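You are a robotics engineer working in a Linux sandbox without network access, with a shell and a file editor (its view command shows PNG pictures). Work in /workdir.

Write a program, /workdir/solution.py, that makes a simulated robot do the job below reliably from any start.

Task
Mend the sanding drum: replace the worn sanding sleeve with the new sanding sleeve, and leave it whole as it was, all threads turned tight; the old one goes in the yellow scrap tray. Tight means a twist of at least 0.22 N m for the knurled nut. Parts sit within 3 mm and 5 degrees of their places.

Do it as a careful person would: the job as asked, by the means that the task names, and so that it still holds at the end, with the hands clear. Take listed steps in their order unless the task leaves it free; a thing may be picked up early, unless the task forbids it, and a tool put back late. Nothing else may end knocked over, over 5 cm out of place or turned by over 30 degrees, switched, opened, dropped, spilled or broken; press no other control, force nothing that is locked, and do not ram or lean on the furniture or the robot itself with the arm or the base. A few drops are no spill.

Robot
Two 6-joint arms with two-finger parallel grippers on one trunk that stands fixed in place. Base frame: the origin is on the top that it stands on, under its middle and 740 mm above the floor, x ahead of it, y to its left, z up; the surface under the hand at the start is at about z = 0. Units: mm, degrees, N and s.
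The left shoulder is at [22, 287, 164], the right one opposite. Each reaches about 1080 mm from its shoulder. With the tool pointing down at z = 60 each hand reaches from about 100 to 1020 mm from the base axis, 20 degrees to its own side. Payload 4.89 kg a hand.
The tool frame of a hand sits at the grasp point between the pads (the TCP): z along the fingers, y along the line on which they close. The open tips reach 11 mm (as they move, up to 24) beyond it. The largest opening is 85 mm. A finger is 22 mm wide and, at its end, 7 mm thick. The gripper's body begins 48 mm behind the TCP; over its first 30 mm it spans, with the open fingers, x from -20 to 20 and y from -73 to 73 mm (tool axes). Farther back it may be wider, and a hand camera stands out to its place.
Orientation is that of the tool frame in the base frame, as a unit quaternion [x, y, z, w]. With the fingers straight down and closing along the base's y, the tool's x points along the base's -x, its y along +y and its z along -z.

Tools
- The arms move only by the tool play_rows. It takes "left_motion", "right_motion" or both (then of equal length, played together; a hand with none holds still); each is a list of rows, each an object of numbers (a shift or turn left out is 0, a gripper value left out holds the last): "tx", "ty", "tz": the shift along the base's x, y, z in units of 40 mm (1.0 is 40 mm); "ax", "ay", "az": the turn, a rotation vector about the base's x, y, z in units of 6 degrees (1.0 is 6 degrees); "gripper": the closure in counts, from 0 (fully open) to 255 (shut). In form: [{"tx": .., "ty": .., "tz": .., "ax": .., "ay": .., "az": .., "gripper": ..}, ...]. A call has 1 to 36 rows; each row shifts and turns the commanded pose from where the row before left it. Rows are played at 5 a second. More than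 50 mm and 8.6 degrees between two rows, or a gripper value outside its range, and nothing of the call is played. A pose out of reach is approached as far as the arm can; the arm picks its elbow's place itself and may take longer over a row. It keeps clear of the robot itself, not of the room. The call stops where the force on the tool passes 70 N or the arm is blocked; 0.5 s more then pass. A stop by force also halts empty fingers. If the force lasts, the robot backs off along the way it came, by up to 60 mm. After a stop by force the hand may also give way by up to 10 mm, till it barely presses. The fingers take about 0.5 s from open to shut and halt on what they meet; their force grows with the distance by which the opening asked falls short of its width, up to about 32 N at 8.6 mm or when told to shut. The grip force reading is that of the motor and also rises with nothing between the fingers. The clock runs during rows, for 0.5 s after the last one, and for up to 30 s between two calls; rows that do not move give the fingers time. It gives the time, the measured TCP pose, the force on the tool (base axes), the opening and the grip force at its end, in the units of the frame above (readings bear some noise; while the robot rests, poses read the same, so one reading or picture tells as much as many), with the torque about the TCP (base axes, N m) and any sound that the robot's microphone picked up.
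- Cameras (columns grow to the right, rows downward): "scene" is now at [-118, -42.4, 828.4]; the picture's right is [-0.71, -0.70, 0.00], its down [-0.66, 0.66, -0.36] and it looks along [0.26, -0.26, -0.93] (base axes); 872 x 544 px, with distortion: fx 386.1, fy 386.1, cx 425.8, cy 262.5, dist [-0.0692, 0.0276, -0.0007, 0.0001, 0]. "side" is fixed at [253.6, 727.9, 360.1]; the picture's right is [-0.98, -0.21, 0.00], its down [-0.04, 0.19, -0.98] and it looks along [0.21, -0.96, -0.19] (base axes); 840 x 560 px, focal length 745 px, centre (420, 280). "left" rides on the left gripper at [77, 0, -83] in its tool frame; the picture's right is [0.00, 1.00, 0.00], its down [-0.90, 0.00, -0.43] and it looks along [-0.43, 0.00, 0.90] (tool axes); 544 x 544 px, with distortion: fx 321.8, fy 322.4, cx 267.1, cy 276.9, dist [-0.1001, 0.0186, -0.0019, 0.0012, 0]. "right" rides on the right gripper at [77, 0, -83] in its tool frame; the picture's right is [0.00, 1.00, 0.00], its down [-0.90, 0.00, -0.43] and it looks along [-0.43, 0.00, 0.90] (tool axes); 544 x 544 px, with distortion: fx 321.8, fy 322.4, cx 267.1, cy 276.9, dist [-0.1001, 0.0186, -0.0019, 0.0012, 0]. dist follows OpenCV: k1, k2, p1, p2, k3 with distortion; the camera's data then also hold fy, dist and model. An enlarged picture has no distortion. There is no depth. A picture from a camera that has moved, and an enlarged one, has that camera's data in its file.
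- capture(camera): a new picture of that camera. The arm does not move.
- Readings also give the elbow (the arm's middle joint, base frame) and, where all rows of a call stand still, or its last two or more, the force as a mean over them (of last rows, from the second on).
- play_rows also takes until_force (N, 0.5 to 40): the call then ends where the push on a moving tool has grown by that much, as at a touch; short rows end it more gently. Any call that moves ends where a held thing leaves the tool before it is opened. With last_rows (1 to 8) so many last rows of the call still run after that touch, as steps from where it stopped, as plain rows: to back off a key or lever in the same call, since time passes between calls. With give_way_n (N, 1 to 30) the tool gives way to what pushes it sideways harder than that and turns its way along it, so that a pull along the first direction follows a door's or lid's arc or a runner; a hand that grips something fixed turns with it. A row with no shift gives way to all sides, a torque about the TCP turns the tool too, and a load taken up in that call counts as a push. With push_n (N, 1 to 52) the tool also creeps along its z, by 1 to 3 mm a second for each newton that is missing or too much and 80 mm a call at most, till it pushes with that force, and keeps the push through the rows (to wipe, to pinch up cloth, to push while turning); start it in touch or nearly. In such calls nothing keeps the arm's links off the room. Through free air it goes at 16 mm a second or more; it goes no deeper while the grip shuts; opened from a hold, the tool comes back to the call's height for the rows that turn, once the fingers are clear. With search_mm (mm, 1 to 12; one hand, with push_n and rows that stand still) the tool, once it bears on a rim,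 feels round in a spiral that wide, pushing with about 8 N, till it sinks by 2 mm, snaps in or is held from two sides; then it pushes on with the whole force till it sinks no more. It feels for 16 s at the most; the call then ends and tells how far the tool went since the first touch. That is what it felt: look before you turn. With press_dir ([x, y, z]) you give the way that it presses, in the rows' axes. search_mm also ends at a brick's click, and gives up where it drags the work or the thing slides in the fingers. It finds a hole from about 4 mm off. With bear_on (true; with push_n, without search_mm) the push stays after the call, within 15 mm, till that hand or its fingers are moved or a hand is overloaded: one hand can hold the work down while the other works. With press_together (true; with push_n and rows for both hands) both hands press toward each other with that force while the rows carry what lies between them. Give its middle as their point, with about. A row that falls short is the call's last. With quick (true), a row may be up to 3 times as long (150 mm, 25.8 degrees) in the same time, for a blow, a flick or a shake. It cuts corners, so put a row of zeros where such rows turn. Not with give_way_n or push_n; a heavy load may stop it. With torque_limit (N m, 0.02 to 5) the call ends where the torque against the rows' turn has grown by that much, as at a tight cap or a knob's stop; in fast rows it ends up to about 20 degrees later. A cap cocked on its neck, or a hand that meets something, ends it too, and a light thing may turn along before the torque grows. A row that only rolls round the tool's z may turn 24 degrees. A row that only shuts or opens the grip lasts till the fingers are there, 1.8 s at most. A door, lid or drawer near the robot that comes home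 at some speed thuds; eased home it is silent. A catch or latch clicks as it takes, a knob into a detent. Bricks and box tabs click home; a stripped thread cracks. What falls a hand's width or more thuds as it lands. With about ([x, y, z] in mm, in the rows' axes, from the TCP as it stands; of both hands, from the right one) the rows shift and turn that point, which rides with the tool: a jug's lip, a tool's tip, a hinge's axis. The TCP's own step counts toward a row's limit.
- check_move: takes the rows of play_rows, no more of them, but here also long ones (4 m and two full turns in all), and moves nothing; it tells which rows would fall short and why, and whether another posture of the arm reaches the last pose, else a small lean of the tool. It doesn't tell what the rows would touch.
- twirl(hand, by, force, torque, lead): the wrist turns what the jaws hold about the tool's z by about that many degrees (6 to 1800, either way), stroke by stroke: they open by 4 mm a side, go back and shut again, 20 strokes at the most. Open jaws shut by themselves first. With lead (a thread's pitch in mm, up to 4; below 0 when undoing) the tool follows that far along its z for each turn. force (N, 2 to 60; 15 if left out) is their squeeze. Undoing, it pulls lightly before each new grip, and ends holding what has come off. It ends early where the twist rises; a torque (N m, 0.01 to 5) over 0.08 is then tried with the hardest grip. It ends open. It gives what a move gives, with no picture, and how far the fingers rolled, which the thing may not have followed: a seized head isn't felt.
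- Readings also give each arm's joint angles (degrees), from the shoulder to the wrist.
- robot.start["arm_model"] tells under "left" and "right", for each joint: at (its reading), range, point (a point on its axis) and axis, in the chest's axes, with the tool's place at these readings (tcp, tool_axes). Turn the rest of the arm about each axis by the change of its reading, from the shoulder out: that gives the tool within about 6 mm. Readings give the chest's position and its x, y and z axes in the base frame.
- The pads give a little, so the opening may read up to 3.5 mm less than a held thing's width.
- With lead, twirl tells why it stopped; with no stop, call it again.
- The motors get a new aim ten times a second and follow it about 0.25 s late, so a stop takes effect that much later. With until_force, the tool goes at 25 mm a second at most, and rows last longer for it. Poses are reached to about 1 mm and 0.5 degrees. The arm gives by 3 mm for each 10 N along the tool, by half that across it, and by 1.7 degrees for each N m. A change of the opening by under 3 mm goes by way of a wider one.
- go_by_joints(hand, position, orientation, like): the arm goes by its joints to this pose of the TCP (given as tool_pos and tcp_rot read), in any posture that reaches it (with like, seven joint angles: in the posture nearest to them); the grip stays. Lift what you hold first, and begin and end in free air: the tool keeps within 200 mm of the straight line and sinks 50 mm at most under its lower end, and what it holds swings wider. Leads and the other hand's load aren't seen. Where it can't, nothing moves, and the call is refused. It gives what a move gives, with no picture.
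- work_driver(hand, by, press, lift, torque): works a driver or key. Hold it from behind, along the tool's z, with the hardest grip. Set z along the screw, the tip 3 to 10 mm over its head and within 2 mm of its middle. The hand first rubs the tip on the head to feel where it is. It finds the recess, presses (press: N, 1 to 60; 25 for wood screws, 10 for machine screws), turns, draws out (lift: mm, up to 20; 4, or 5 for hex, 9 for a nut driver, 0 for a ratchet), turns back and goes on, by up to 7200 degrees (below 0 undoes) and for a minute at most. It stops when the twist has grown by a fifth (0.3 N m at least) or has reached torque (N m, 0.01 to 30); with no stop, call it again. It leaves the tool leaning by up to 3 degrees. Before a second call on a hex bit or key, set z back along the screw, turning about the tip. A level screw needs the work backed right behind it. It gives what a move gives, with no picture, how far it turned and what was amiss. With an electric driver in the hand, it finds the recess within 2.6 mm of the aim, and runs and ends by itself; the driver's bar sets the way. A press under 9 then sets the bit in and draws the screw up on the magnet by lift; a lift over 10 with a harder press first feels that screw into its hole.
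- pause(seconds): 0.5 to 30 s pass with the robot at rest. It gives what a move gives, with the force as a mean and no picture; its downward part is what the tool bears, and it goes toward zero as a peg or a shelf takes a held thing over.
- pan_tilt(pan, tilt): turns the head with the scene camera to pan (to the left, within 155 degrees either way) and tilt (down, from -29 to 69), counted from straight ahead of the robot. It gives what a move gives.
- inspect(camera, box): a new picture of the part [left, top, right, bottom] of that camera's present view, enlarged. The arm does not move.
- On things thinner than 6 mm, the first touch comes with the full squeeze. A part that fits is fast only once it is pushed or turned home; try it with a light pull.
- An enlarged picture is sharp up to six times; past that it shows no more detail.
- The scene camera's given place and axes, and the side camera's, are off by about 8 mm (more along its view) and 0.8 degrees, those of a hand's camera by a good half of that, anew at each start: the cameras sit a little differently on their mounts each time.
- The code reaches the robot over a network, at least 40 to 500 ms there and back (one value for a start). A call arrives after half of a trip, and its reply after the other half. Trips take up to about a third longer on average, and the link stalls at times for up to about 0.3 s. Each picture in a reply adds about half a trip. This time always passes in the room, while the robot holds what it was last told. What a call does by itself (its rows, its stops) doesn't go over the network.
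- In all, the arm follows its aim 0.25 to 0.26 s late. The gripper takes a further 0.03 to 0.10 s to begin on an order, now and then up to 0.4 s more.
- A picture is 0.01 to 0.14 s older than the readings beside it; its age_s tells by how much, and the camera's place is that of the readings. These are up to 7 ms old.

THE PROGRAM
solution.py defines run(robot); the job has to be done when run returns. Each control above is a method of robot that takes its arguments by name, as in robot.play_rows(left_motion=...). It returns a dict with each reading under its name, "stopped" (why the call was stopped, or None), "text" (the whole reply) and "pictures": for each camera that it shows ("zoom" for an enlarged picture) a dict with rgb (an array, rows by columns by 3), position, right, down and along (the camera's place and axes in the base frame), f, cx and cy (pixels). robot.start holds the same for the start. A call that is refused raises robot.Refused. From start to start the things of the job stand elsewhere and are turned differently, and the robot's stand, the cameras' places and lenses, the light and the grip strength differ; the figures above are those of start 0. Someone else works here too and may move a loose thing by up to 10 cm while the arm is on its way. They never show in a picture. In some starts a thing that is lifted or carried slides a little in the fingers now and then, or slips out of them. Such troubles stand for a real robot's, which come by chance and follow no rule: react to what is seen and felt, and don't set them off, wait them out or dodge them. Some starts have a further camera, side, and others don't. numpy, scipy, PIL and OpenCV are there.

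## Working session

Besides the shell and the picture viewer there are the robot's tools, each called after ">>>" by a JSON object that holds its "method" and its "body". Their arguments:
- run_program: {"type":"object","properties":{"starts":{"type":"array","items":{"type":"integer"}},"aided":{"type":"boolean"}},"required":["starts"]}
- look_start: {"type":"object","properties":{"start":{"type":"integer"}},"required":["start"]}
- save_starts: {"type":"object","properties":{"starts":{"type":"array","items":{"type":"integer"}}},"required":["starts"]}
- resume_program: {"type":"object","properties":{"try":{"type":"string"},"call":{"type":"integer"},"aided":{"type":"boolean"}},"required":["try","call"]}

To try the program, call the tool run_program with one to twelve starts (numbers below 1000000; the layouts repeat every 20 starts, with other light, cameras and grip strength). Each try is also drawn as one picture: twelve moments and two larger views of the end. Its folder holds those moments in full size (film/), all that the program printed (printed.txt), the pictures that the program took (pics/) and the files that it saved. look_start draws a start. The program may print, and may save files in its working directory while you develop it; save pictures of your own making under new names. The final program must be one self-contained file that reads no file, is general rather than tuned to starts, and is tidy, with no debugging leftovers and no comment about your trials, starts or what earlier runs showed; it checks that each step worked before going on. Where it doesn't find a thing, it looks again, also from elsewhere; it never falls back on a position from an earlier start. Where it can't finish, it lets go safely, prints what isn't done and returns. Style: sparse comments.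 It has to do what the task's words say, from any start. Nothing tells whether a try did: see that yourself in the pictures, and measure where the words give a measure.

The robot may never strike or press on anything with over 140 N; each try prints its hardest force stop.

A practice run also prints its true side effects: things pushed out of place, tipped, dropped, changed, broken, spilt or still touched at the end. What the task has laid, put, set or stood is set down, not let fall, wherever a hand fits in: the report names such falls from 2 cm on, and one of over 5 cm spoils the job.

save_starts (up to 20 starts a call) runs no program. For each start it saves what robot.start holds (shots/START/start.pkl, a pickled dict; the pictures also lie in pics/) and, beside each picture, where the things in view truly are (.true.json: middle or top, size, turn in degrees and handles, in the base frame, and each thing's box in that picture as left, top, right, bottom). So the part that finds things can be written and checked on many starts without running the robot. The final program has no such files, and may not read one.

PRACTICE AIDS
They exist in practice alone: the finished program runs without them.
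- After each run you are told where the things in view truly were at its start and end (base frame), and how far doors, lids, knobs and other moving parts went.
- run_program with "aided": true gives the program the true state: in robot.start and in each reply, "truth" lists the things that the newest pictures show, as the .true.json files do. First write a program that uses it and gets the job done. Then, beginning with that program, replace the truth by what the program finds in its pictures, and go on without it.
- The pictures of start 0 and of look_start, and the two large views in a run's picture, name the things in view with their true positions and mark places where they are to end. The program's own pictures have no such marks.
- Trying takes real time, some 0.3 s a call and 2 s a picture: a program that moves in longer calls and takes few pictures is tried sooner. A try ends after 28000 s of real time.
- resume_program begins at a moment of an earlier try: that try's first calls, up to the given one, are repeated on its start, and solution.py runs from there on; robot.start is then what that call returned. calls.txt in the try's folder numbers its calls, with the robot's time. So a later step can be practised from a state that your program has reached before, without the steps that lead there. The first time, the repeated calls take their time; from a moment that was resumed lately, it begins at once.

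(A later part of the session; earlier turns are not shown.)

>>> {"method": "run_program", "body": {"starts": [2,6,8,17,4,11], "aided": true}}

```text
start 2: the program ran to its end; ended at 856 s after 458 calls; force stops 0; side effects: none; picture: runs/026_start2/film.png
truly, at the start (base frame, mm): new sanding sleeve middle [390.0, -116.0, 25.0], turned -114.0 degrees; pressure plate middle [350.0, 32.0, 97.0], turned -90.0 degrees; guide disc middle [350.0, 32.0, 107.0], turned -90.0 degrees; knurled nut middle [350.0, 32.0, 122.0], turned -90.0 degrees; worn sanding sleeve middle [350.0, 32.0, 67.0], turned -90.0 degrees; drum scrap top [370.0, -268.0, 4.0], turned -90.0 degrees; leaflet middle [577.0, -2.0, 133.0], turned -88.0 degrees; yellow scrap tray middle [370.0, -268.0, 15.0], turned -90.0 degrees
truly, at the end (base frame, mm): rubber drum middle [350.0, 32.0, 67.0], turned -96.0 degrees; new sanding sleeve middle [219.0, -157.0, 25.0], turned 95.0 degrees; pressure plate middle [231.0, -50.0, 5.0], turned -90.0 degrees; guide disc middle [281.0, 161.0, 6.0], turned -90.0 degrees; knurled nut middle [240.0, 89.0, 9.0], turned 144.0 degrees; worn sanding sleeve middle [162.0, 30.0, 25.0], turned -4.0 degrees; drum scrap top [370.0, -268.0, 4.0], turned -90.0 degrees; yellow scrap tray middle [370.0, -268.0, 15.0], turned -90.0 degrees; leaflet middle [577.0, -2.0, 133.0], turned -88.0 degrees
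['5:z108/t27 ok', '12:z108/t28 ok', '0:z27/t90 ok', '0:z27/t90 ok', '0:z9/t0 ok', '18:z108/t153 ok']
t 856.1 calls 458

start 6: the program ran to its end; ended at 288 s after 152 calls; force stops 0; side effects: drum sleeve is still touched; picture: runs/026_start6/film.png
truly, at the start (base frame, mm): new sanding sleeve middle [306.0, -83.0, 25.0], turned -76.0 degrees; pressure plate middle [300.0, 82.0, 97.0], turned -90.0 degrees; guide disc middle [300.0, 82.0, 107.0], turned -90.0 degrees; knurled nut middle [300.0, 82.0, 122.0], turned -90.0 degrees; worn sanding sleeve middle [300.0, 82.0, 67.0], turned -90.0 degrees; drum scrap top [320.0, -218.0, 4.0], turned -90.0 degrees; leaflet middle [492.0, 117.0, 133.0], turned -90.0 degrees; yellow scrap tray middle [320.0, -218.0, 15.0], turned -90.0 degrees
truly, at the end (base frame, mm): rubber drum middle [300.0, 82.0, 67.0], turned -84.0 degrees; new sanding sleeve middle [290.0, 71.0, 129.0], turned -76.0 degrees; pressure plate middle [170.0, 150.0, 5.0], turned -90.0 degrees; guide disc middle [209.0, -31.0, 6.0], turned -90.0 degrees; knurled nut middle [250.0, 209.0, 9.0], turned -74.0 degrees; worn sanding sleeve middle [330.0, 211.0, 25.0], turned -90.0 degrees; drum scrap top [320.0, -218.0, 4.0], turned -90.0 degrees; leaflet middle [492.0, 117.0, 133.0], turned -90.0 degrees; yellow scrap tray middle [320.0, -218.0, 15.0], turned -90.0 degrees
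['5: FAIL the part slipped out of the fingers']
t 287.7 calls 152

start 8: the program ran to its end; ended at 688 s after 363 calls; force stops 0; side effects: drum sleeve worn is still touched; picture: runs/026_start8/film.png
truly, at the start (base frame, mm): new sanding sleeve middle [188.0, -118.0, 25.0], turned 101.0 degrees; pressure plate middle [200.0, 32.0, 97.0], turned -90.0 degrees; guide disc middle [200.0, 32.0, 107.0], turned -90.0 degrees; knurled nut middle [200.0, 32.0, 122.0], turned -90.0 degrees; worn sanding sleeve middle [200.0, 32.0, 67.0], turned -90.0 degrees; drum scrap top [220.0, -268.0, 4.0], turned -90.0 degrees; leaflet middle [437.0, 140.0, 133.0], turned -96.0 degrees
truly, at the end (base frame, mm): rubber drum middle [200.0, 32.0, 67.0], turned -90.0 degrees; new sanding sleeve middle [191.0, -80.0, 25.0], turned -173.0 degrees; pressure plate middle [260.0, -71.0, 5.0], turned -105.0 degrees; guide disc middle [171.0, 160.0, 6.0], turned -90.0 degrees; knurled nut middle [249.0, 161.0, 9.0], turned -46.0 degrees; worn sanding sleeve middle [298.0, 201.0, 28.0], turned -1.0 degrees; drum scrap top [220.0, -268.0, 4.0], turned -90.0 degrees; leaflet middle [437.0, 140.0, 133.0], turned -96.0 degrees
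['5:z107/t28 ok', '12:z108/t27 ok', '0:z27/t90 ok', '0: FAIL there is no room for the worn sleeve']
t 687.4 calls 363

start 17: the program ran to its end; ended at 853 s after 453 calls; force stops 0; side effects: none; picture: runs/026_start17/film.png
truly, at the start (base frame, mm): new sanding sleeve middle [429.0, 120.0, 25.0], turned -93.0 degrees; pressure plate middle [350.0, 82.0, 97.0], turned -90.0 degrees; guide disc middle [350.0, 82.0, 107.0], turned -90.0 degrees; knurled nut middle [350.0, 82.0, 122.0], turned -90.0 degrees; worn sanding sleeve middle [350.0, 82.0, 67.0], turned -90.0 degrees; drum scrap top [285.0, -152.0, 4.0], turned 2.0 degrees; leaflet middle [598.0, 137.0, 133.0], turned -89.0 degrees; yellow scrap tray middle [285.0, -152.0, 15.0], turned 2.0 degrees
truly, at the end (base frame, mm): rubber drum middle [350.0, 82.0, 67.0], turned -90.0 degrees; new sanding sleeve middle [419.0, 294.0, 25.0], turned 154.0 degrees; pressure plate middle [281.0, 210.0, 5.0], turned -90.0 degrees; guide disc middle [210.0, 120.0, 6.0], turned -90.0 degrees; knurled nut middle [226.0, 50.0, 9.0], turned -161.0 degrees; worn sanding sleeve middle [439.0, 170.0, 25.0], turned -69.0 degrees; leaflet middle [598.0, 137.0, 133.0], turned -89.0 degrees; yellow scrap tray middle [285.0, -152.0, 15.0], turned 2.0 degrees
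['5:z108/t27 ok', '12:z109/t26 ok', '0:z27/t90 ok', '0:z27/t90 ok', '0:z9/t0 ok', '18:z115/t174 ok']
t 853.3 calls 453

start 4: the program ran to its end; ended at 858 s after 414 calls; force stops 0; side effects: drum sleeve worn is still touched; picture: runs/026_start4/film.png
truly, at the start (base frame, mm): new sanding sleeve middle [241.0, -184.0, 25.0], turned 172.0 degrees; pressure plate middle [350.0, -18.0, 97.0], turned -90.0 degrees; guide disc middle [350.0, -18.0, 107.0], turned -90.0 degrees; knurled nut middle [350.0, -18.0, 122.0], turned -90.0 degrees; worn sanding sleeve middle [350.0, -18.0, 67.0], turned -90.0 degrees; drum scrap top [370.0, -318.0, 4.0], turned -90.0 degrees; leaflet middle [578.0, 50.0, 133.0], turned -88.0 degrees; yellow scrap tray middle [370.0, -318.0, 15.0], turned -90.0 degrees
truly, at the end (base frame, mm): rubber drum middle [350.0, -18.0, 67.0], turned -81.0 degrees; new sanding sleeve middle [197.0, -242.0, 25.0], turned -30.0 degrees; pressure plate middle [370.0, -160.0, 5.0], turned -90.0 degrees; guide disc middle [280.0, 110.0, 6.0], turned -90.0 degrees; knurled nut middle [220.0, 50.0, 9.0], turned -176.0 degrees; worn sanding sleeve middle [338.0, -24.0, 107.0], turned -134.0 degrees; drum scrap top [370.0, -318.0, 4.0], turned -90.0 degrees; leaflet middle [578.0, 50.0, 133.0], turned -88.0 degrees; yellow scrap tray middle [370.0, -318.0, 15.0], turned -90.0 degrees
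['5:z108/t27 ok', '12:z108/t28 ok', '0:z27/t90 ok', '0:z27/t90 ok', '0:z9/t0 ok', '18: FAIL the fingers met something beside the worn sleeve']
t 858.0 calls 414

start 11: the program ran to its end; ended at 953 s after 410 calls; force stops 0; side effects: drum sleeve worn is still touched; picture: runs/026_start11/film.png
truly, at the start (base frame, mm): new sanding sleeve middle [185.0, 50.0, 25.0], turned -125.0 degrees; pressure plate middle [300.0, 82.0, 97.0], turned -90.0 degrees; guide disc middle [300.0, 82.0, 107.0], turned -90.0 degrees; knurled nut middle [300.0, 82.0, 122.0], turned -90.0 degrees; worn sanding sleeve middle [300.0, 82.0, 67.0], turned -90.0 degrees; drum scrap top [320.0, -218.0, 4.0], turned -90.0 degrees; leaflet middle [541.0, 114.0, 133.0], turned -96.0 degrees; yellow scrap tray middle [320.0, -218.0, 15.0], turned -90.0 degrees
truly, at the end (base frame, mm): rubber drum middle [300.0, 82.0, 67.0], turned -91.0 degrees; new sanding sleeve middle [193.0, -179.0, 25.0], turned 102.0 degrees; pressure plate middle [260.0, 219.0, 5.0], turned -90.0 degrees; guide disc middle [370.0, 210.0, 6.0], turned -90.0 degrees; knurled nut middle [287.0, -67.0, 9.0], turned 77.0 degrees; worn sanding sleeve middle [280.0, 82.0, 116.0], turned 112.0 degrees; drum scrap top [320.0, -218.0, 4.0], turned -90.0 degrees; leaflet middle [541.0, 114.0, 133.0], turned -96.0 degrees; yellow scrap tray middle [320.0, -218.0, 15.0], turned -90.0 degrees
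['5:z108/t27 ok', '12:z108/t27 ok', '0:z27/t90 ok', '0:z27/t90 ok', '0:z9/t0 ok', '18: FAIL the fingers met something beside the worn sleeve']
t 952.9 calls 410
```

```bash
cd /workdir; echo ==6; grep -A9 "^way" runs/026_start6/log.txt | cut -c1-240 | sed 's/pressure=.*//'; echo ==8;  grep -E "^(DROP|RESCUED|FAILED|pose|way|ENDS)" runs/026_start8/log.txt | tail -7| cut -c1-150; grep "^check" runs/026_start8/log.txt | tail -3 | cut -c1-200; for s in 4 11; do echo == $s; grep -E "^(DROP|pose)" runs/026_start$s/log.txt | tail -4; tac runs/026_start$s/log.txt | sed '/^way/q' | tac | cut -c1-240; done; echo; for s in 2 17; do grep -E "^(way|ENDS|DROP)" runs/026_start$s/log.txt | cut -c1-100; done
```

```text
==6
way [[291.58 72.33 120.19] 30 0 55.00 26.38] -1.41
  #145 play_ left_mo=12 t=278.9 p=291.6 71.9 179.3 e=0.3 0.1 30.1 F=-0.1 -0.5 -0.6 Mz=0.0 w=73.1 ff=0.0  
  #146 play_ left_mo=17 until_f=6 t=282.9 p=292.0 71.5 118.0 e=0.3 0.1 30.1 F=0.5 0.9 -0.7 Mz=0.01 w=73.1 ff=0.1  
PIC 39 rubber=[300,82,67]/-90/0 new=[291,72,107]/-70/27 
  #148 play_ left_mo=2 t=284.3 p=291.6 72.5 118.6 e=0.7 -0.1 30.1 F=-1.4 3.4 3.7 Mz=0.02 w=56.7 ff=18.0  
  #149 play_ left_mo=2 t=285.3 p=291.5 73.0 118.3 e=0.8 -0.1 30.2 F=-1.3 5.1 3.0 Mz=0.03 w=56.6 ff=16.4  
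  #150 play_ left_mo=2 t=286.3 p=291.3 73.0 118.2 e=0.6 -0.1 30.3 F=-2.0 4.6 0.2 Mz=0.0 w=56.6 ff=8.6  
check every row is in reach
  #152 play_ left_mo=23 t=287.7 p=291.2 72.1 144.0 e=-0.1 -0.2 30.3 F=-0.3 -0.5 0.0 Mz=-0.01 w=54.7 ff=3.2 stopped in row 3 (left hand): the held thing left the tool; the commanded pose is now the measured one 
FAILED the part slipped out of the fingers
==8
DROP worn sleeve 0 [[273.00 239.00 27.00] 90]
pose worn sleeve 0.61 [272.45 238.66 28.51] [0.87 0.49 -0.01]
ENDS
way [[272.45 238.66 56.01] 120 0 49.00 0] 33.53
pose worn sleeve 0.63 [298.99 201.14 28.35] [0.00 1.00 -0.00]
way [[298.99 204.25 39.94] -90 -15 55.00 70.00] 4.35
FAILED there is no room for the worn sleeve
check every row is in reach
check every row is in reach
check left hand would fall short: row 5, 6 (row 5: the arm can't take that pose from this posture; short by 0.0 mm and 19.0 degrees; no clear posture reaches the last pose from here; it does with the 
== 4
pose worn sleeve 0.53 [338.62 291.18 23.83] [-0.00 -0.01 1.00]
DROP knurled nut 0 [[220.00 50.00 9.00] 0]
pose knurled nut 0.72 [218.72 49.66 8.50] [0.08 0.04 1.00]
DROP worn sleeve 18 [[338.00 -24.00 108.00] 153]
way [[361.12 212.90 39.50] -90 -10 55.00 70.00] 68.91
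  #345 play_ left_mo=9 t=706.3 p=360.5 213.4 98.6 e=0.2 -10.0 -89.8 F=0.0 0.0 1.0 Mz=0.02 w=73.4 ff=0.0  
  #346 play_ left_mo=17 until_f=6 t=710.5 p=360.8 213.0 39.1 e=0.2 -10.0 -89.8 F=0.3 -0.4 -0.6 Mz=0.03 w=73.4 ff=0.1  
PIC 91 rubber=[350,-18,67]/-81/0 new=[197,-242,25]/-30/0 pressure=[370,-160,5]/-90/0 guide=[280,110,6]/-90/0 knurled=[219,19,9]/-63/0 worn=[361,210,27]/-180/90
  #348 play_ left_mo=2 t=712.3 p=360.8 213.1 39.2 e=0.2 -10.0 -89.8 F=-0.4 0.8 -0.3 Mz=0.04 w=53.6 ff=8.8  
check every row is in reach
  #350 play_ left_mo=35 t=720.7 p=339.7 289.4 98.5 e=0.8 60.0 30.6 F=-0.6 -0.7 -0.1 Mz=-0.03 w=53.6 ff=8.8  
  #351 play_ left_mo=18 until_f=3 t=724.9 p=339.1 290.5 38.6 e=0.8 60.0 30.6 F=1.3 0.4 -0.3 Mz=0.04 w=53.6 ff=9.1 stopped in row 17 (left hand): the force on the tool changed by as much as was asked; the commanded pose now lies on the row's
PIC 92 new=[197,-242,25]/-30/0 pressure=[370,-160,5]/-90/0 guide=[280,110,6]/-90/0 knurled=[219,19,9]/-63/0 worn=[331,286,33]/-139/163
  #353 play_ left_mo=1 t=726.5 p=339.3 290.5 38.7 e=0.8 60.0 30.6 F=0.2 0.6 0.3 Mz=0.0 w=71.2 ff=0.2  
  #354 play_ left_mo=4 t=728.1 p=338.6 290.4 109.1 e=-0.2 59.7 30.3 F=-1.0 -0.1 -0.2 Mz=0.02 w=71.2 ff=0.0  
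  #355 play_ left_mo=20 t=732.9 p=339.9 220.3 170.5 e=-0.1 -0.1 0.0 F=0.5 0.1 0.1 Mz=-0.01 w=85.1 ff=0.1  
PIC 93 new=[197,-242,25]/-30/0 pressure=[370,-160,5]/-90/0 guide=[280,110,6]/-90/0 knurled=[219,19,9]/-63/0 worn=[338,290,25]/-140/180
  #357 play_ left_mo=10 t=736.2 p=339.9 220.3 170.8 e=-0.0 -0.2 90.2 F=0.6 -0.3 -0.2 Mz=0.02 w=85.1 ff=0.1  
PIC 94 new=[197,-242,25]/-30/0 pressure=[370,-160,5]/-90/0 guide=[280,110,6]/-90/0 knurled=[219,19,9]/-63/0 worn=[338,290,25]/-140/180
  #359 play_ left_mo=15 t=740.4 p=339.8 219.9 171.3 e=-0.1 0.2 -110.0 F=0.3 -0.5 0.5 Mz=-0.01 w=85.1 ff=0.0  
PIC 95 rubber=[350,-18,67]/-81/0 new=[197,-242,25]/-30/0 pressure=[370,-160,5]/-90/0 guide=[280,110,6]/-90/0 knurled=[219,19,9]/-63/0 worn=[338,290,25]/-140/180
pose worn sleeve 0.53 [338.62 291.18 23.83] [-0.00 -0.01 1.00]
check every row is in reach
check every row is in reach
  #363 play_ left_mo=13 t=747.1 p=340.5 292.8 107.6 e=-0.0 -0.1 0.1 F=0.4 0.3 0.3 Mz=0.01 w=85.1 ff=0.1  
PIC 96 new=[197,-242,25]/-30/0 pressure=[370,-160,5]/-90/0 guide=[280,110,6]/-90/0 knurled=[219,19,9]/-63/0 worn=[338,290,25]/-140/180
bench? worn sleeve [338.39 290.37] 0.56 True
   rim 1.00 red 0.00
RESCUED [338.39 290.37 0.00] [[338.00 290.00 25.00] 180]
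check every row is in reach
  #366 play_ left_mo=17 t=752.4 p=220.0 21.1 76.8 e=-0.0 -0.1 0.1 F=-0.1 0.0 0.1 Mz=0.02 w=85.1 ff=0.2  
PIC 97 rubber=[350,-18,67]/-81/0 new=[197,-242,25]/-30/0 pressure=[370,-160,5]/-90/0 guide=[280,110,6]/-90/0 knurled=[219,19,9]/-63/0 worn=[338,290,25]/-140/180 yellow=[370,-318,15]/-90/0
bench? knurled nut [219.16 19.55] 0.74 True
   hsv 41.63 0.59 1.53
  #368 play_ left_mo=3 t=754.5 p=220.0 21.1 76.9 e=-0.1 -0.1 0.1 F=0.3 -0.2 0.6 Mz=0.02 w=52.5 ff=0.0  
  #369 play_ left_mo=14 until_f=6 t=758.1 p=219.8 19.5 28.1 e=-0.1 -0.1 0.1 F=0.1 -0.4 -0.2 Mz=0.0 w=52.2 ff=0.0  
  #370 play_ left_mo=2 t=759.3 p=219.6 19.5 27.0 e=-0.1 -0.1 0.1 F=0.4 0.0 -0.9 Mz=-0.02 w=52.2 ff=0.0  
PIC 98 new=[197,-242,25]/-30/0 pressure=[370,-160,5]/-90/0 guide=[280,110,6]/-90/0 knurled=[219,19,9]/-63/0 worn=[338,290,25]/-140/180 yellow=[370,-318,15]/-90/0
between knurled nut [[[0.01 0.24] 0.61]]
  #372 play_ left_mo=4 t=761.9 p=219.5 19.5 27.2 e=-0.0 -0.1 0.1 F=-0.3 -0.2 0.1 Mz=-0.02 w=33.9 ff=30.7  
check every row is in reach
  #374 play_ left_mo=31 t=769.4 p=219.5 20.7 30.9 e=0.0 59.8 -89.8 F=0.3 0.2 -0.6 Mz=0.0 w=33.9 ff=30.4  
  #375 play_ left_mo=1 t=770.5 p=219.5 20.7 31.0 e=0.0 59.8 -89.8 F=-0.5 0.9 0.1 Mz=-0.03 w=66.2 ff=0.0  
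  #376 play_ left_mo=2 t=771.7 p=219.5 20.7 31.0 e=0.0 59.8 -89.8 F=0.3 0.4 -0.2 Mz=0.04 w=66.2 ff=0.0  
  #377 play_ left_mo=1 t=772.7 p=219.5 20.7 31.0 e=0.0 59.8 -89.8 F=0.5 0.2 0.0 Mz=-0.04 w=66.2 ff=0.1  
  #378 play_ left_mo=6 t=774.9 p=220.9 18.5 173.1 e=-0.0 59.7 -89.7 F=-0.4 0.3 -0.5 Mz=-0.02 w=66.2 ff=0.1  
PIC 99 rubber=[350,-18,67]/-81/0 new=[197,-242,25]/-30/0 pressure=[370,-160,5]/-90/0 guide=[280,110,6]/-90/0 knurled=[220,50,9]/-176/0 worn=[338,290,25]/-140/180 yellow=[370,-318,15]/-90/0
DROP knurled nut 0 [[220.00 50.00 9.00] 0]
  #380 play_ left_mo=22 t=780.5 p=350.0 -17.5 210.5 e=-0.3 0.1 -0.0 F=-0.3 0.0 -0.2 Mz=-0.02 w=84.9 ff=0.0  
PIC 100 rubber=[350,-18,67]/-81/0 new=[197,-242,25]/-30/0 pressure=[370,-160,5]/-90/0 guide=[280,110,6]/-90/0 knurled=[220,50,9]/-176/0 worn=[338,290,25]/-140/180 yellow=[370,-318,15]/-90/0
drum? knurled nut over seat -3.50 0.22
  #382 play_ left_mo=9 t=784.0 p=221.3 21.2 173.2 e=-0.3 0.1 -0.0 F=0.7 -0.1 0.0 Mz=-0.05 w=84.9 ff=0.0  
PIC 101 rubber=[350,-18,67]/-81/0 new=[197,-242,25]/-30/0 pressure=[370,-160,5]/-90/0 guide=[280,110,6]/-90/0 knurled=[220,50,9]/-176/0 worn=[338,290,25]/-140/180 yellow=[370,-318,15]/-90/0
  #384 play_ left_mo=10 t=787.3 p=220.2 20.9 172.3 e=-0.2 0.0 90.0 F=-0.2 -0.3 -0.5 Mz=0.0 w=84.9 ff=0.1  
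PIC 102 rubber=[350,-18,67]/-81/0 new=[197,-242,25]/-30/0 pressure=[370,-160,5]/-90/0 guide=[280,110,6]/-90/0 knurled=[220,50,9]/-176/0 worn=[338,290,25]/-140/180 yellow=[370,-318,15]/-90/0
  #386 play_ left_mo=15 t=791.6 p=220.0 21.0 172.0 e=-0.3 -0.2 -109.8 F=0.5 -0.4 -0.1 Mz=0.01 w=84.9 ff=0.0  
PIC 103 rubber=[350,-18,67]/-81/0 new=[197,-242,25]/-30/0 pressure=[370,-160,5]/-90/0 guide=[280,110,6]/-90/0 knurled=[220,50,9]/-176/0 worn=[338,290,25]/-140/180 yellow=[370,-318,15]/-90/0
pose knurled nut 0.72 [218.72 49.66 8.50] [0.08 0.04 1.00]
check every row is in reach
check every row is in reach
  #390 play_ left_mo=13 t=803.1 p=220.7 52.7 78.0 e=-0.1 -0.2 0.0 F=-0.5 0.8 -0.4 Mz=0.02 w=84.9 ff=0.1  
miss [1.98 3.04 0.00]
PIC 104 rubber=[350,-18,67]/-81/0 new=[197,-242,25]/-30/0 pressure=[370,-160,5]/-90/0 guide=[280,110,6]/-90/0 knurled=[220,50,9]/-176/0 worn=[338,290,25]/-140/180 yellow=[370,-318,15]/-90/0
bench? knurled nut [219.33 49.98] 0.72 True
   hsv 41.44 0.59 1.66
RESCUED [219.33 49.98 0.00] [[220.00 50.00 9.00] 0]
check every row is in reach
  #393 play_ left_mo=17 t=808.3 p=335.9 287.4 107.5 e=0.1 0.2 0.0 F=0.5 0.6 0.0 Mz=0.01 w=84.9 ff=0.0  
miss [-2.49 -2.97 -1.50]
PIC 105 new=[197,-242,25]/-30/0 pressure=[370,-160,5]/-90/0 guide=[280,110,6]/-90/0 knurled=[220,50,9]/-176/0 worn=[338,290,25]/-140/180
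bench? worn sleeve [338.47 290.42] 0.54 True
   rim 1.00 red 0.00
  #395 play_ left_mo=3 t=810.2 p=338.8 290.4 107.4 e=0.1 0.2 0.0 F=0.2 0.4 -0.3 Mz=0.0 w=73.2 ff=0.1  
  #396 play_ left_mo=16 until_f=6 t=814.2 p=339.8 291.9 50.7 e=-0.1 -0.2 0.0 F=0.7 -0.1 0.1 Mz=0.0 w=73.2 ff=0.1  
  #397 play_ left_mo=2 t=815.4 p=338.1 290.6 48.9 e=-0.1 -0.2 0.0 F=-0.1 0.7 -0.3 Mz=0.0 w=73.2 ff=0.1  
  #398 play_ left_mo=2 t=816.6 p=338.8 290.4 47.6 e=-0.1 -0.2 0.0 F=1.0 -0.1 -0.2 Mz=0.04 w=73.2 ff=0.1  
PIC 106 new=[197,-242,25]/-30/0 pressure=[370,-160,5]/-90/0 guide=[280,110,6]/-90/0 knurled=[220,50,9]/-176/0 worn=[338,290,25]/-140/180
between worn sleeve [[[-0.11 0.52] 0.53]]
  #400 play_ left_mo=2 t=818.6 p=338.8 290.4 47.8 e=-0.1 -0.2 0.0 F=-0.3 1.1 2.3 Mz=0.01 w=54.2 ff=8.9  
  #401 play_ left_mo=27 t=824.8 p=336.0 -23.7 192.2 e=-0.2 0.0 0.0 F=0.7 -0.5 -0.5 Mz=0.04 w=54.2 ff=8.8  
miss [2.57 0.95 1.40]
  #402 play_ left_mo=1 t=826.0 p=336.0 -23.8 192.2 e=-0.2 0.0 0.0 F=-0.3 -0.1 -0.7 Mz=-0.01 w=66.3 ff=0.0  
  #403 play_ left_mo=2 t=827.1 p=336.0 -23.7 192.2 e=-0.2 0.0 0.0 F=-0.4 -0.4 -0.1 Mz=-0.01 w=66.3 ff=0.0  
  #404 play_ left_mo=1 t=828.2 p=336.0 -23.7 192.2 e=-0.2 0.0 0.0 F=0.4 0.2 0.5 Mz=0.0 w=66.3 ff=0.0  
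  #405 play_ left_mo=3 t=829.6 p=335.3 -23.6 192.0 e=-0.2 0.0 0.0 F=0.6 0.0 0.4 Mz=0.01 w=66.3 ff=0.2  
PIC 107 rubber=[350,-18,67]/-81/0 new=[197,-242,25]/-30/0 pressure=[370,-160,5]/-90/0 guide=[280,110,6]/-90/0 knurled=[220,50,9]/-176/0 worn=[338,-24,108]/-134/153 yellow=[370,-318,15]/-90/0
DROP worn sleeve 18 [[338.00 -24.00 108.00] 153]
  #407 play_ left_mo=6 t=832.0 p=348.6 -17.3 171.5 e=0.2 -0.2 -0.0 F=0.0 0.0 -0.3 Mz=0.01 w=85.3 ff=0.0  
PIC 108 rubber=[350,-18,67]/-81/0 new=[197,-242,25]/-30/0 pressure=[370,-160,5]/-90/0 guide=[280,110,6]/-90/0 knurled=[220,50,9]/-176/0 worn=[338,-24,108]/-134/153 yellow=[370,-318,15]/-90/0
drum? worn sleeve over seat -1.25 0.40
   rim 0.68 red 0.00
  #409 play_ left_mo=3 t=839.1 p=348.9 -17.4 151.3 e=0.2 -0.2 -0.0 F=-0.2 0.6 -0.3 Mz=0.0 w=85.3 ff=0.1  
PIC 109 rubber=[350,-18,67]/-81/0 new=[197,-242,25]/-30/0 pressure=[370,-160,5]/-90/0 guide=[280,110,6]/-90/0 knurled=[220,50,9]/-176/0 worn=[338,-24,108]/-134/153 yellow=[370,-318,15]/-90/0
drum? worn sleeve over seat -1.25 0.39
   rim 0.67 red 0.00
RESCUED [349.81 -17.19 42.00] [[338.00 -24.00 108.00] 153]
  #411 play_ left_mo=3 t=846.6 p=348.8 -17.4 151.3 e=0.2 -0.2 -0.0 F=0.5 -0.3 0.9 Mz=0.01 w=85.3 ff=0.1  
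PIC 110 rubber=[350,-18,67]/-81/0 new=[197,-242,25]/-30/0 pressure=[370,-160,5]/-90/0 guide=[280,110,6]/-90/0 knurled=[220,50,9]/-176/0 worn=[338,-24,108]/-134/153 yellow=[370,-318,15]/-90/0
drum? worn sleeve over seat -1.25 0.39
   rim 0.65 red 0.00
  #413 play_ left_mo=3 t=853.9 p=348.8 -17.4 151.3 e=0.2 -0.2 -0.0 F=1.3 -1.2 0.8 Mz=0.0 w=73.4 ff=0.0  
  #414 play_ left_mo=17 until_f=6 t=858.0 p=348.2 -18.7 95.9 e=0.2 -0.2 -0.0 F=-0.9 -1.1 0.8 Mz=-0.01 w=73.7 ff=0.8 stopped in row 17 (left hand): the force on the tool changed by as much as was asked; the commanded pose now lies on the row
FAILED the fingers met something beside the worn sleeve
== 11
pose worn sleeve 0.54 [391.42 -1.74 25.37] [0.01 -0.01 1.00]
DROP knurled nut 0 [[287.00 -67.00 9.00] 0]
pose knurled nut 0.73 [287.42 -67.48 8.64] [-0.07 0.07 1.00]
DROP worn sleeve 18 [[280.00 81.00 116.00] 178]
way [[317.26 -91.32 39.71] 15 -10 55.00 70.00] 6.75
  #333 play_ left_mo=14 t=768.0 p=318.1 -91.4 101.3 e=0.1 -10.0 15.0 F=0.0 0.1 -0.5 Mz=-0.03 w=73.2 ff=0.1  
  #334 play_ left_mo=17 until_f=6 t=772.4 p=318.2 -91.8 40.4 e=0.1 -10.0 15.0 F=-0.1 0.1 0.2 Mz=-0.02 w=73.2 ff=0.1  
PIC 90 new=[193,-179,25]/102/0 pressure=[260,219,5]/-90/0 guide=[370,210,6]/-90/0 knurled=[270,-50,9]/-74/0 worn=[319,-91,27]/-75/90 yellow=[320,-218,15]/-90/0
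  #336 play_ left_mo=2 t=774.7 p=318.3 -91.8 40.4 e=0.1 -10.0 15.0 F=0.4 0.4 -0.2 Mz=0.0 w=54.1 ff=6.8  
check every row is in reach
  #338 play_ left_mo=36 t=785.2 p=390.5 0.9 98.2 e=-0.5 60.1 -135.3 F=0.0 -0.1 -0.4 Mz=0.0 w=54.1 ff=7.2  
  #339 play_ left_mo=1 t=786.5 p=390.4 1.0 98.3 e=-0.3 60.0 -135.1 F=0.4 0.2 0.4 Mz=0.0 w=54.1 ff=6.6  
  #340 play_ left_mo=18 until_f=3 t=791.0 p=391.1 0.0 36.9 e=-0.5 60.1 -135.3 F=-0.7 -0.6 0.1 Mz=-0.02 w=54.1 ff=6.7 stopped in row 17 (left hand): the force on the tool changed by as much as was asked; the commanded pose now lies on the ro
PIC 91 rubber=[300,82,67]/-91/0 new=[193,-179,25]/102/0 pressure=[260,219,5]/-90/0 guide=[370,210,6]/-90/0 knurled=[270,-50,9]/-74/0 worn=[399,8,33]/111/164 yellow=[320,-218,15]/-90/0
  #342 play_ left_mo=1 t=793.1 p=391.0 -0.1 37.1 e=-0.3 60.0 -135.1 F=1.2 0.9 0.2 Mz=0.03 w=71.8 ff=0.1  
  #343 play_ left_mo=4 t=794.9 p=391.0 1.4 110.0 e=-0.0 60.0 -135.7 F=0.0 0.9 0.4 Mz=0.0 w=71.8 ff=0.0  
  #344 play_ left_mo=23 t=800.7 p=391.0 0.1 173.0 e=0.3 -0.1 -0.2 F=0.0 0.0 1.1 Mz=0.04 w=85.1 ff=0.2  
PIC 92 rubber=[300,82,67]/-91/0 new=[193,-179,25]/102/0 pressure=[260,219,5]/-90/0 guide=[370,210,6]/-90/0 knurled=[270,-50,9]/-74/0 worn=[391,-1,25]/113/180 yellow=[320,-218,15]/-90/0
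  #346 play_ left_mo=10 t=804.4 p=391.0 0.1 173.0 e=0.1 0.1 89.9 F=-0.6 0.1 0.2 Mz=0.0 w=85.1 ff=0.0  
PIC 93 rubber=[300,82,67]/-91/0 new=[193,-179,25]/102/0 pressure=[260,219,5]/-90/0 guide=[370,210,6]/-90/0 knurled=[270,-50,9]/-74/0 worn=[391,-1,25]/113/180 yellow=[320,-218,15]/-90/0
  #348 play_ left_mo=15 t=809.2 p=390.5 -0.0 173.3 e=0.3 -0.2 -110.1 F=0.1 -0.1 -0.2 Mz=-0.01 w=85.1 ff=0.2  
PIC 94 rubber=[300,82,67]/-91/0 new=[193,-179,25]/102/0 pressure=[260,219,5]/-90/0 guide=[370,210,6]/-90/0 knurled=[270,-50,9]/-74/0 worn=[391,-1,25]/113/180 yellow=[320,-218,15]/-90/0
pose worn sleeve 0.54 [391.42 -1.74 25.37] [0.01 -0.01 1.00]
check every row is in reach
check every row is in reach
  #352 play_ left_mo=12 t=816.8 p=391.3 -2.5 109.9 e=0.2 0.1 0.1 F=0.3 0.0 -0.4 Mz=-0.04 w=85.1 ff=0.0  
PIC 95 rubber=[300,82,67]/-91/0 new=[193,-179,25]/102/0 pressure=[260,219,5]/-90/0 guide=[370,210,6]/-90/0 knurled=[270,-50,9]/-74/0 worn=[391,-1,25]/113/180 yellow=[320,-218,15]/-90/0
bench? worn sleeve [391.72 -1.69] 0.55 True
   rim 1.00 red 0.00
RESCUED [391.72 -1.69 0.00] [[391.00 -1.00 25.00] 180]
check every row is in reach
  #355 play_ left_mo=13 t=821.7 p=269.4 -48.6 75.9 e=0.2 0.1 0.1 F=0.1 -0.1 -0.2 Mz=-0.03 w=85.1 ff=0.1  
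PIC 96 rubber=[300,82,67]/-91/0 new=[193,-179,25]/102/0 pressure=[260,219,5]/-90/0 guide=[370,210,6]/-90/0 knurled=[270,-50,9]/-74/0 worn=[391,-1,25]/113/180 yellow=[320,-218,15]/-90/0
bench? knurled nut [270.39 -49.90] 0.71 True
   hsv 41.62 0.62 1.16
  #357 play_ left_mo=3 t=824.3 p=269.3 -48.5 77.2 e=0.2 0.1 0.0 F=0.1 -0.2 0.0 Mz=0.0 w=52.2 ff=0.0  
  #358 play_ left_mo=14 until_f=6 t=828.1 p=269.4 -50.2 30.1 e=0.2 0.1 0.0 F=0.9 0.9 0.5 Mz=0.04 w=52.2 ff=0.1  
  #359 play_ left_mo=2 t=829.5 p=270.3 -49.8 27.1 e=0.2 0.1 0.1 F=-0.5 0.4 -0.8 Mz=-0.01 w=52.2 ff=0.0  
PIC 97 new=[193,-179,25]/102/0 pressure=[260,219,5]/-90/0 guide=[370,210,6]/-90/0 knurled=[270,-50,9]/-74/0 worn=[391,-1,25]/113/180 yellow=[320,-218,15]/-90/0
between knurled nut [[[0.08 0.17] 0.60]]
  #361 play_ left_mo=4 t=832.9 p=270.3 -49.9 27.3 e=0.2 0.1 0.1 F=0.2 0.7 -0.5 Mz=0.01 w=32.9 ff=28.3  
check left hand would fall short: row 6 (row 6: the arm would meet the robot's body; short by 73.0 mm and 0.0 degrees; no clear posture reaches the last pose from here; it does with the tool turned by [7.0,
check left hand would fall short: row 6 (row 6: the arm would meet the robot's body; short by 83.0 mm and 0.0 degrees; no clear posture reaches the last pose from here; it does with the tool turned by [8.0,
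check left hand would fall short: row 6 (row 6: the arm would meet the robot's body; short by 51.0 mm and 0.0 degrees; no clear posture reaches the last pose from here; it does with the tool turned by [7.0,
check every row is in reach
  #366 play_ left_mo=36 t=843.4 p=257.5 -48.9 31.7 e=0.1 60.1 150.0 F=0.2 0.2 -0.8 Mz=-0.01 w=32.9 ff=28.5  
miss [-2.50 1.10 1.70]
  #367 play_ left_mo=1 t=844.8 p=257.5 -48.9 31.8 e=0.1 60.1 150.0 F=-0.5 -0.2 -0.1 Mz=-0.01 w=66.4 ff=0.1  
  #368 play_ left_mo=2 t=846.2 p=257.5 -48.9 31.7 e=0.1 60.1 150.0 F=-0.7 -0.6 -0.4 Mz=-0.03 w=66.4 ff=0.0  
  #369 play_ left_mo=1 t=847.4 p=257.5 -48.9 31.7 e=0.1 60.1 150.0 F=0.6 0.5 0.2 Mz=0.02 w=66.4 ff=0.1  
  #370 play_ left_mo=6 t=849.6 p=260.5 -49.1 172.3 e=0.1 59.8 150.0 F=-0.7 0.2 -0.2 Mz=-0.02 w=66.4 ff=0.0  
miss [3.00 -0.20 0.30]
PIC 98 rubber=[300,82,67]/-91/0 new=[193,-179,25]/102/0 pressure=[260,219,5]/-90/0 guide=[370,210,6]/-90/0 knurled=[287,-67,9]/77/0 worn=[391,-1,25]/113/180 yellow=[320,-218,15]/-90/0
DROP knurled nut 0 [[287.00 -67.00 9.00] 0]
  #372 play_ left_mo=28 t=856.9 p=297.9 81.2 210.0 e=0.0 0.0 0.1 F=-0.3 0.4 0.9 Mz=-0.05 w=85.3 ff=0.0  
PIC 99 rubber=[300,82,67]/-91/0 new=[193,-179,25]/102/0 pressure=[260,219,5]/-90/0 guide=[370,210,6]/-90/0 knurled=[287,-67,9]/77/0 worn=[391,-1,25]/113/180 yellow=[320,-218,15]/-90/0
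drum? knurled nut over seat -4.25 0.11
  #374 play_ left_mo=9 t=860.8 p=255.3 -50.0 170.6 e=0.0 0.0 0.1 F=-0.8 0.4 1.1 Mz=-0.01 w=85.3 ff=0.0  
PIC 100 rubber=[300,82,67]/-91/0 new=[193,-179,25]/102/0 pressure=[260,219,5]/-90/0 guide=[370,210,6]/-90/0 knurled=[287,-67,9]/77/0 worn=[391,-1,25]/113/180 yellow=[320,-218,15]/-90/0
  #376 play_ left_mo=10 t=864.5 p=256.6 -49.9 170.3 e=0.1 -0.1 90.0 F=-0.3 0.1 1.1 Mz=0.02 w=85.3 ff=0.0  
PIC 101 rubber=[300,82,67]/-91/0 new=[193,-179,25]/102/0 pressure=[260,219,5]/-90/0 guide=[370,210,6]/-90/0 knurled=[287,-67,9]/77/0 worn=[391,-1,25]/113/180 yellow=[320,-218,15]/-90/0
  #378 play_ left_mo=15 t=869.3 p=255.6 -50.0 171.6 e=0.3 0.1 -110.0 F=0.7 0.2 -0.5 Mz=-0.01 w=85.3 ff=0.0  
PIC 102 rubber=[300,82,67]/-91/0 new=[193,-179,25]/102/0 pressure=[260,219,5]/-90/0 guide=[370,210,6]/-90/0 knurled=[287,-67,9]/77/0 worn=[391,-1,25]/113/180 yellow=[320,-218,15]/-90/0
pose knurled nut 0.73 [287.42 -67.48 8.64] [-0.07 0.07 1.00]
check every row is in reach
check every row is in reach
  #382 play_ left_mo=13 t=883.4 p=286.6 -67.4 77.8 e=0.0 0.1 0.2 F=-0.5 -0.1 -0.6 Mz=0.03 w=85.3 ff=0.1  
PIC 103 rubber=[300,82,67]/-91/0 new=[193,-179,25]/102/0 pressure=[260,219,5]/-90/0 guide=[370,210,6]/-90/0 knurled=[287,-67,9]/77/0 worn=[391,-1,25]/113/180 yellow=[320,-218,15]/-90/0
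bench? knurled nut [286.43 -66.85] 0.70 True
   hsv 41.42 0.61 1.37
RESCUED [286.43 -66.85 0.00] [[287.00 -67.00 9.00] 0]
check every row is in reach
  #385 play_ left_mo=13 t=888.5 p=390.2 -2.2 108.5 e=0.0 0.1 0.2 F=-0.8 0.3 0.3 Mz=0.0 w=85.3 ff=0.0  
PIC 104 rubber=[300,82,67]/-91/0 new=[193,-179,25]/102/0 pressure=[260,219,5]/-90/0 guide=[370,210,6]/-90/0 knurled=[287,-67,9]/77/0 worn=[391,-1,25]/113/180 yellow=[320,-218,15]/-90/0
bench? worn sleeve [391.79 -1.73] 0.56 True
   rim 1.00 red 0.00
  #387 play_ left_mo=3 t=891.1 p=390.1 -2.1 108.5 e=0.0 0.1 0.2 F=-0.6 -0.5 0.3 Mz=-0.03 w=73.1 ff=0.1  
  #388 play_ left_mo=17 until_f=6 t=895.6 p=390.6 -3.2 47.5 e=0.0 0.1 0.2 F=-0.5 0.2 0.0 Mz=-0.01 w=73.1 ff=0.1  
  #389 play_ left_mo=2 t=897.1 p=391.0 -2.1 47.7 e=0.0 0.1 0.2 F=-0.3 0.1 0.4 Mz=0.0 w=73.1 ff=0.0  
  #390 play_ left_mo=2 t=898.5 p=392.2 -1.8 48.7 e=0.0 0.1 0.2 F=-0.8 0.3 0.4 Mz=0.0 w=73.1 ff=0.1  
  #391 play_ left_mo=2 t=900.0 p=391.7 -2.0 48.2 e=0.0 0.1 0.2 F=-0.2 0.6 -0.2 Mz=0.0 w=73.1 ff=0.1  
PIC 105 rubber=[300,82,67]/-91/0 new=[193,-179,25]/102/0 pressure=[260,219,5]/-90/0 guide=[370,210,6]/-90/0 knurled=[287,-67,9]/77/0 worn=[391,-1,25]/113/180 yellow=[320,-218,15]/-90/0
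between worn sleeve [[[0.30 0.31] 0.56]]
  #393 play_ left_mo=2 t=902.4 p=391.7 -2.0 48.4 e=0.0 0.1 0.2 F=-0.3 -0.1 0.2 Mz=-0.03 w=54.1 ff=6.2  
  #394 play_ left_mo=2 t=903.8 p=391.7 -2.0 48.4 e=0.0 0.1 0.2 F=-0.5 0.0 0.3 Mz=-0.02 w=54.1 ff=8.3  
  #395 play_ left_mo=17 t=908.3 p=281.1 81.4 188.1 e=0.0 0.1 0.2 F=-0.1 -0.7 -0.5 Mz=-0.04 w=54.1 ff=8.6  
miss [-0.80 -1.94 -3.30]
  #396 play_ left_mo=1 t=909.7 p=281.1 81.4 188.0 e=0.0 0.1 0.2 F=0.8 -0.6 -0.3 Mz=-0.01 w=66.7 ff=0.0  
  #397 play_ left_mo=2 t=911.1 p=281.1 81.4 188.0 e=0.0 0.1 0.2 F=-0.2 -0.3 1.2 Mz=0.0 w=66.7 ff=0.0  
  #398 play_ left_mo=1 t=912.4 p=281.1 81.4 188.0 e=0.0 0.1 0.2 F=-0.4 -0.8 -0.4 Mz=0.0 w=66.7 ff=0.0  
  #399 play_ left_mo=3 t=914.0 p=281.7 81.6 188.6 e=0.0 0.1 0.2 F=-0.4 -0.4 0.6 Mz=-0.03 w=66.7 ff=0.0  
PIC 106 rubber=[300,82,67]/-91/0 new=[193,-179,25]/102/0 pressure=[260,219,5]/-90/0 guide=[370,210,6]/-90/0 knurled=[287,-67,9]/77/0 worn=[280,81,116]/114/178 yellow=[320,-218,15]/-90/0
DROP worn sleeve 18 [[280.00 81.00 116.00] 178]
  #401 play_ left_mo=7 t=917.2 p=299.9 81.4 172.5 e=-0.0 0.1 -0.3 F=0.3 0.6 0.7 Mz=0.03 w=85.3 ff=0.0  
PIC 107 rubber=[300,82,67]/-91/0 new=[193,-179,25]/102/0 pressure=[260,219,5]/-90/0 guide=[370,210,6]/-90/0 knurled=[287,-67,9]/77/0 worn=[280,81,116]/114/178 yellow=[320,-218,15]/-90/0
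drum? worn sleeve over seat 10.75 0.37
   rim 0.92 red 0.00
  #403 play_ left_mo=3 t=924.9 p=298.6 82.7 162.4 e=-0.0 0.1 -0.3 F=-0.1 0.0 -0.2 Mz=0.0 w=85.3 ff=0.2  
PIC 108 rubber=[300,82,67]/-91/0 new=[193,-179,25]/102/0 pressure=[260,219,5]/-90/0 guide=[370,210,6]/-90/0 knurled=[287,-67,9]/77/0 worn=[280,81,116]/114/178 yellow=[320,-218,15]/-90/0
drum? worn sleeve over seat 1.00 0.32
   rim 0.69 red 0.00
  #405 play_ left_mo=3 t=932.6 p=298.4 83.4 151.4 e=-0.0 0.1 -0.3 F=0.0 0.8 -0.7 Mz=0.02 w=85.3 ff=0.1  
PIC 109 rubber=[300,82,67]/-91/0 new=[193,-179,25]/102/0 pressure=[260,219,5]/-90/0 guide=[370,210,6]/-90/0 knurled=[287,-67,9]/77/0 worn=[280,81,116]/114/178 yellow=[320,-218,15]/-90/0
drum? worn sleeve over seat 2.50 0.29
   rim 0.78 red 0.00
RESCUED [299.85 82.13 42.00] [[280.00 81.00 116.00] 178]
  #407 play_ left_mo=3 t=940.4 p=298.4 83.5 151.5 e=-0.0 0.1 -0.3 F=0.1 -0.8 0.1 Mz=-0.01 w=85.3 ff=0.1  
PIC 110 rubber=[300,82,67]/-91/0 new=[193,-179,25]/102/0 pressure=[260,219,5]/-90/0 guide=[370,210,6]/-90/0 knurled=[287,-67,9]/77/0 worn=[280,81,116]/114/178 yellow=[320,-218,15]/-90/0
drum? worn sleeve over seat 3.25 0.28
   rim 0.85 red 0.00
  #409 play_ left_mo=3 t=948.4 p=298.4 83.5 151.5 e=-0.0 0.1 -0.3 F=0.3 0.6 0.5 Mz=-0.04 w=73.2 ff=0.0  
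  #410 play_ left_mo=17 until_f=6 t=952.9 p=299.2 82.1 95.0 e=-0.0 0.2 -0.3 F=0.1 -0.3 1.1 Mz=-0.01 w=73.4 ff=0.7 stopped in row 17 (left hand): the force on the tool changed by as much as was asked; the commanded pose now lies on the row's
FAILED the fingers met something beside the worn sleeve

DROP new sleeve 5 [[363.00 33.00 108.00] 27]
way [[362.51 32.47 120.82] -160 0 55.00 26.21] -1.68
DROP worn sleeve 12 [[342.00 21.00 108.00] 28]
way [[342.36 22.34 120.59] 50 5 55.00 28.59] -2.79
DROP new sleeve 0 [[386.00 -108.00 27.00] 90]
ENDS
way [[385.66 -107.57 54.53] -80 0 49.00 0] 25.96
way [[308.47 -122.01 39.57] 90 -10 55.00 70.00] 42.70
DROP worn sleeve 0 [[378.00 194.00 27.00] 90]
ENDS
way [[377.86 194.03 55.58] -15 0 49.00 0] 54.18
way [[340.10 268.99 39.65] 90 -10 55.00 70.00] 73.60
DROP knurled nut 0 [[240.00 89.00 9.00] 0]
DROP worn sleeve 18 [[342.00 21.00 108.00] 153]
way [[342.51 22.20 121.34] 55 5 55.00 27.50] -2.84
DROP new sleeve 5 [[337.00 81.00 108.00] 27]
way [[337.88 80.95 120.44] 5 5 55.00 26.32] -2.87
DROP worn sleeve 12 [[358.00 70.00 109.00] 26]
way [[357.88 70.65 121.20] 120 0 55.00 26.54] -2.99
DROP new sleeve 0 [[395.00 221.00 27.00] 90]
ENDS
way [[395.68 220.68 55.54] -15 0 49.00 0] 44.66
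way [[349.39 290.96 39.91] -90 -10 55.00 70.00] 46.54
DROP worn sleeve 0 [[421.00 -49.00 27.00] 90]
ENDS
way [[421.52 -49.36 55.76] -195 0 49.00 0] 15.06
way [[421.36 -128.12 40.77] -90 -10 55.00 70.00] 23.51
DROP knurled nut 0 [[226.00 50.00 9.00] 0]
DROP worn sleeve 18 [[344.00 101.00 115.00] 174]
way [[348.37 100.65 124.81] -70 0 55.00 8.83] 2.15
```

```bash
cd /workdir; python3 - <<'E'
import glob,re,numpy as np,collections
S=collections.defaultdict(list)
for f in glob.glob('runs/01[5-9]*/log.txt')+glob.glob('runs/020*/log.txt')+glob.glob('runs/024*/log.txt'):
    for l in open(f):
        m=re.match(r'drum\? (\w+ \w+) over seat (\S+) (\S+)',l)
        if m and -2.5<float(m[2])<4.6: S[m[1]].append(float(m[3]))
for k,v in S.items(): print(k,len(v),np.round(np.percentile(v,[0,1,5,50,100]),2))
E
```

```text
knurled nut 127 [0.18 0.57 0.6  0.67 0.72]
guide disc 68 [0.43 0.44 0.45 0.52 0.56]
pressure plate 67 [0.34 0.36 0.38 0.45 0.51]
worn sleeve 33 [0.56 0.56 0.56 0.59 0.62]
new sleeve 45 [0.59 0.59 0.6  0.63 0.65]
```

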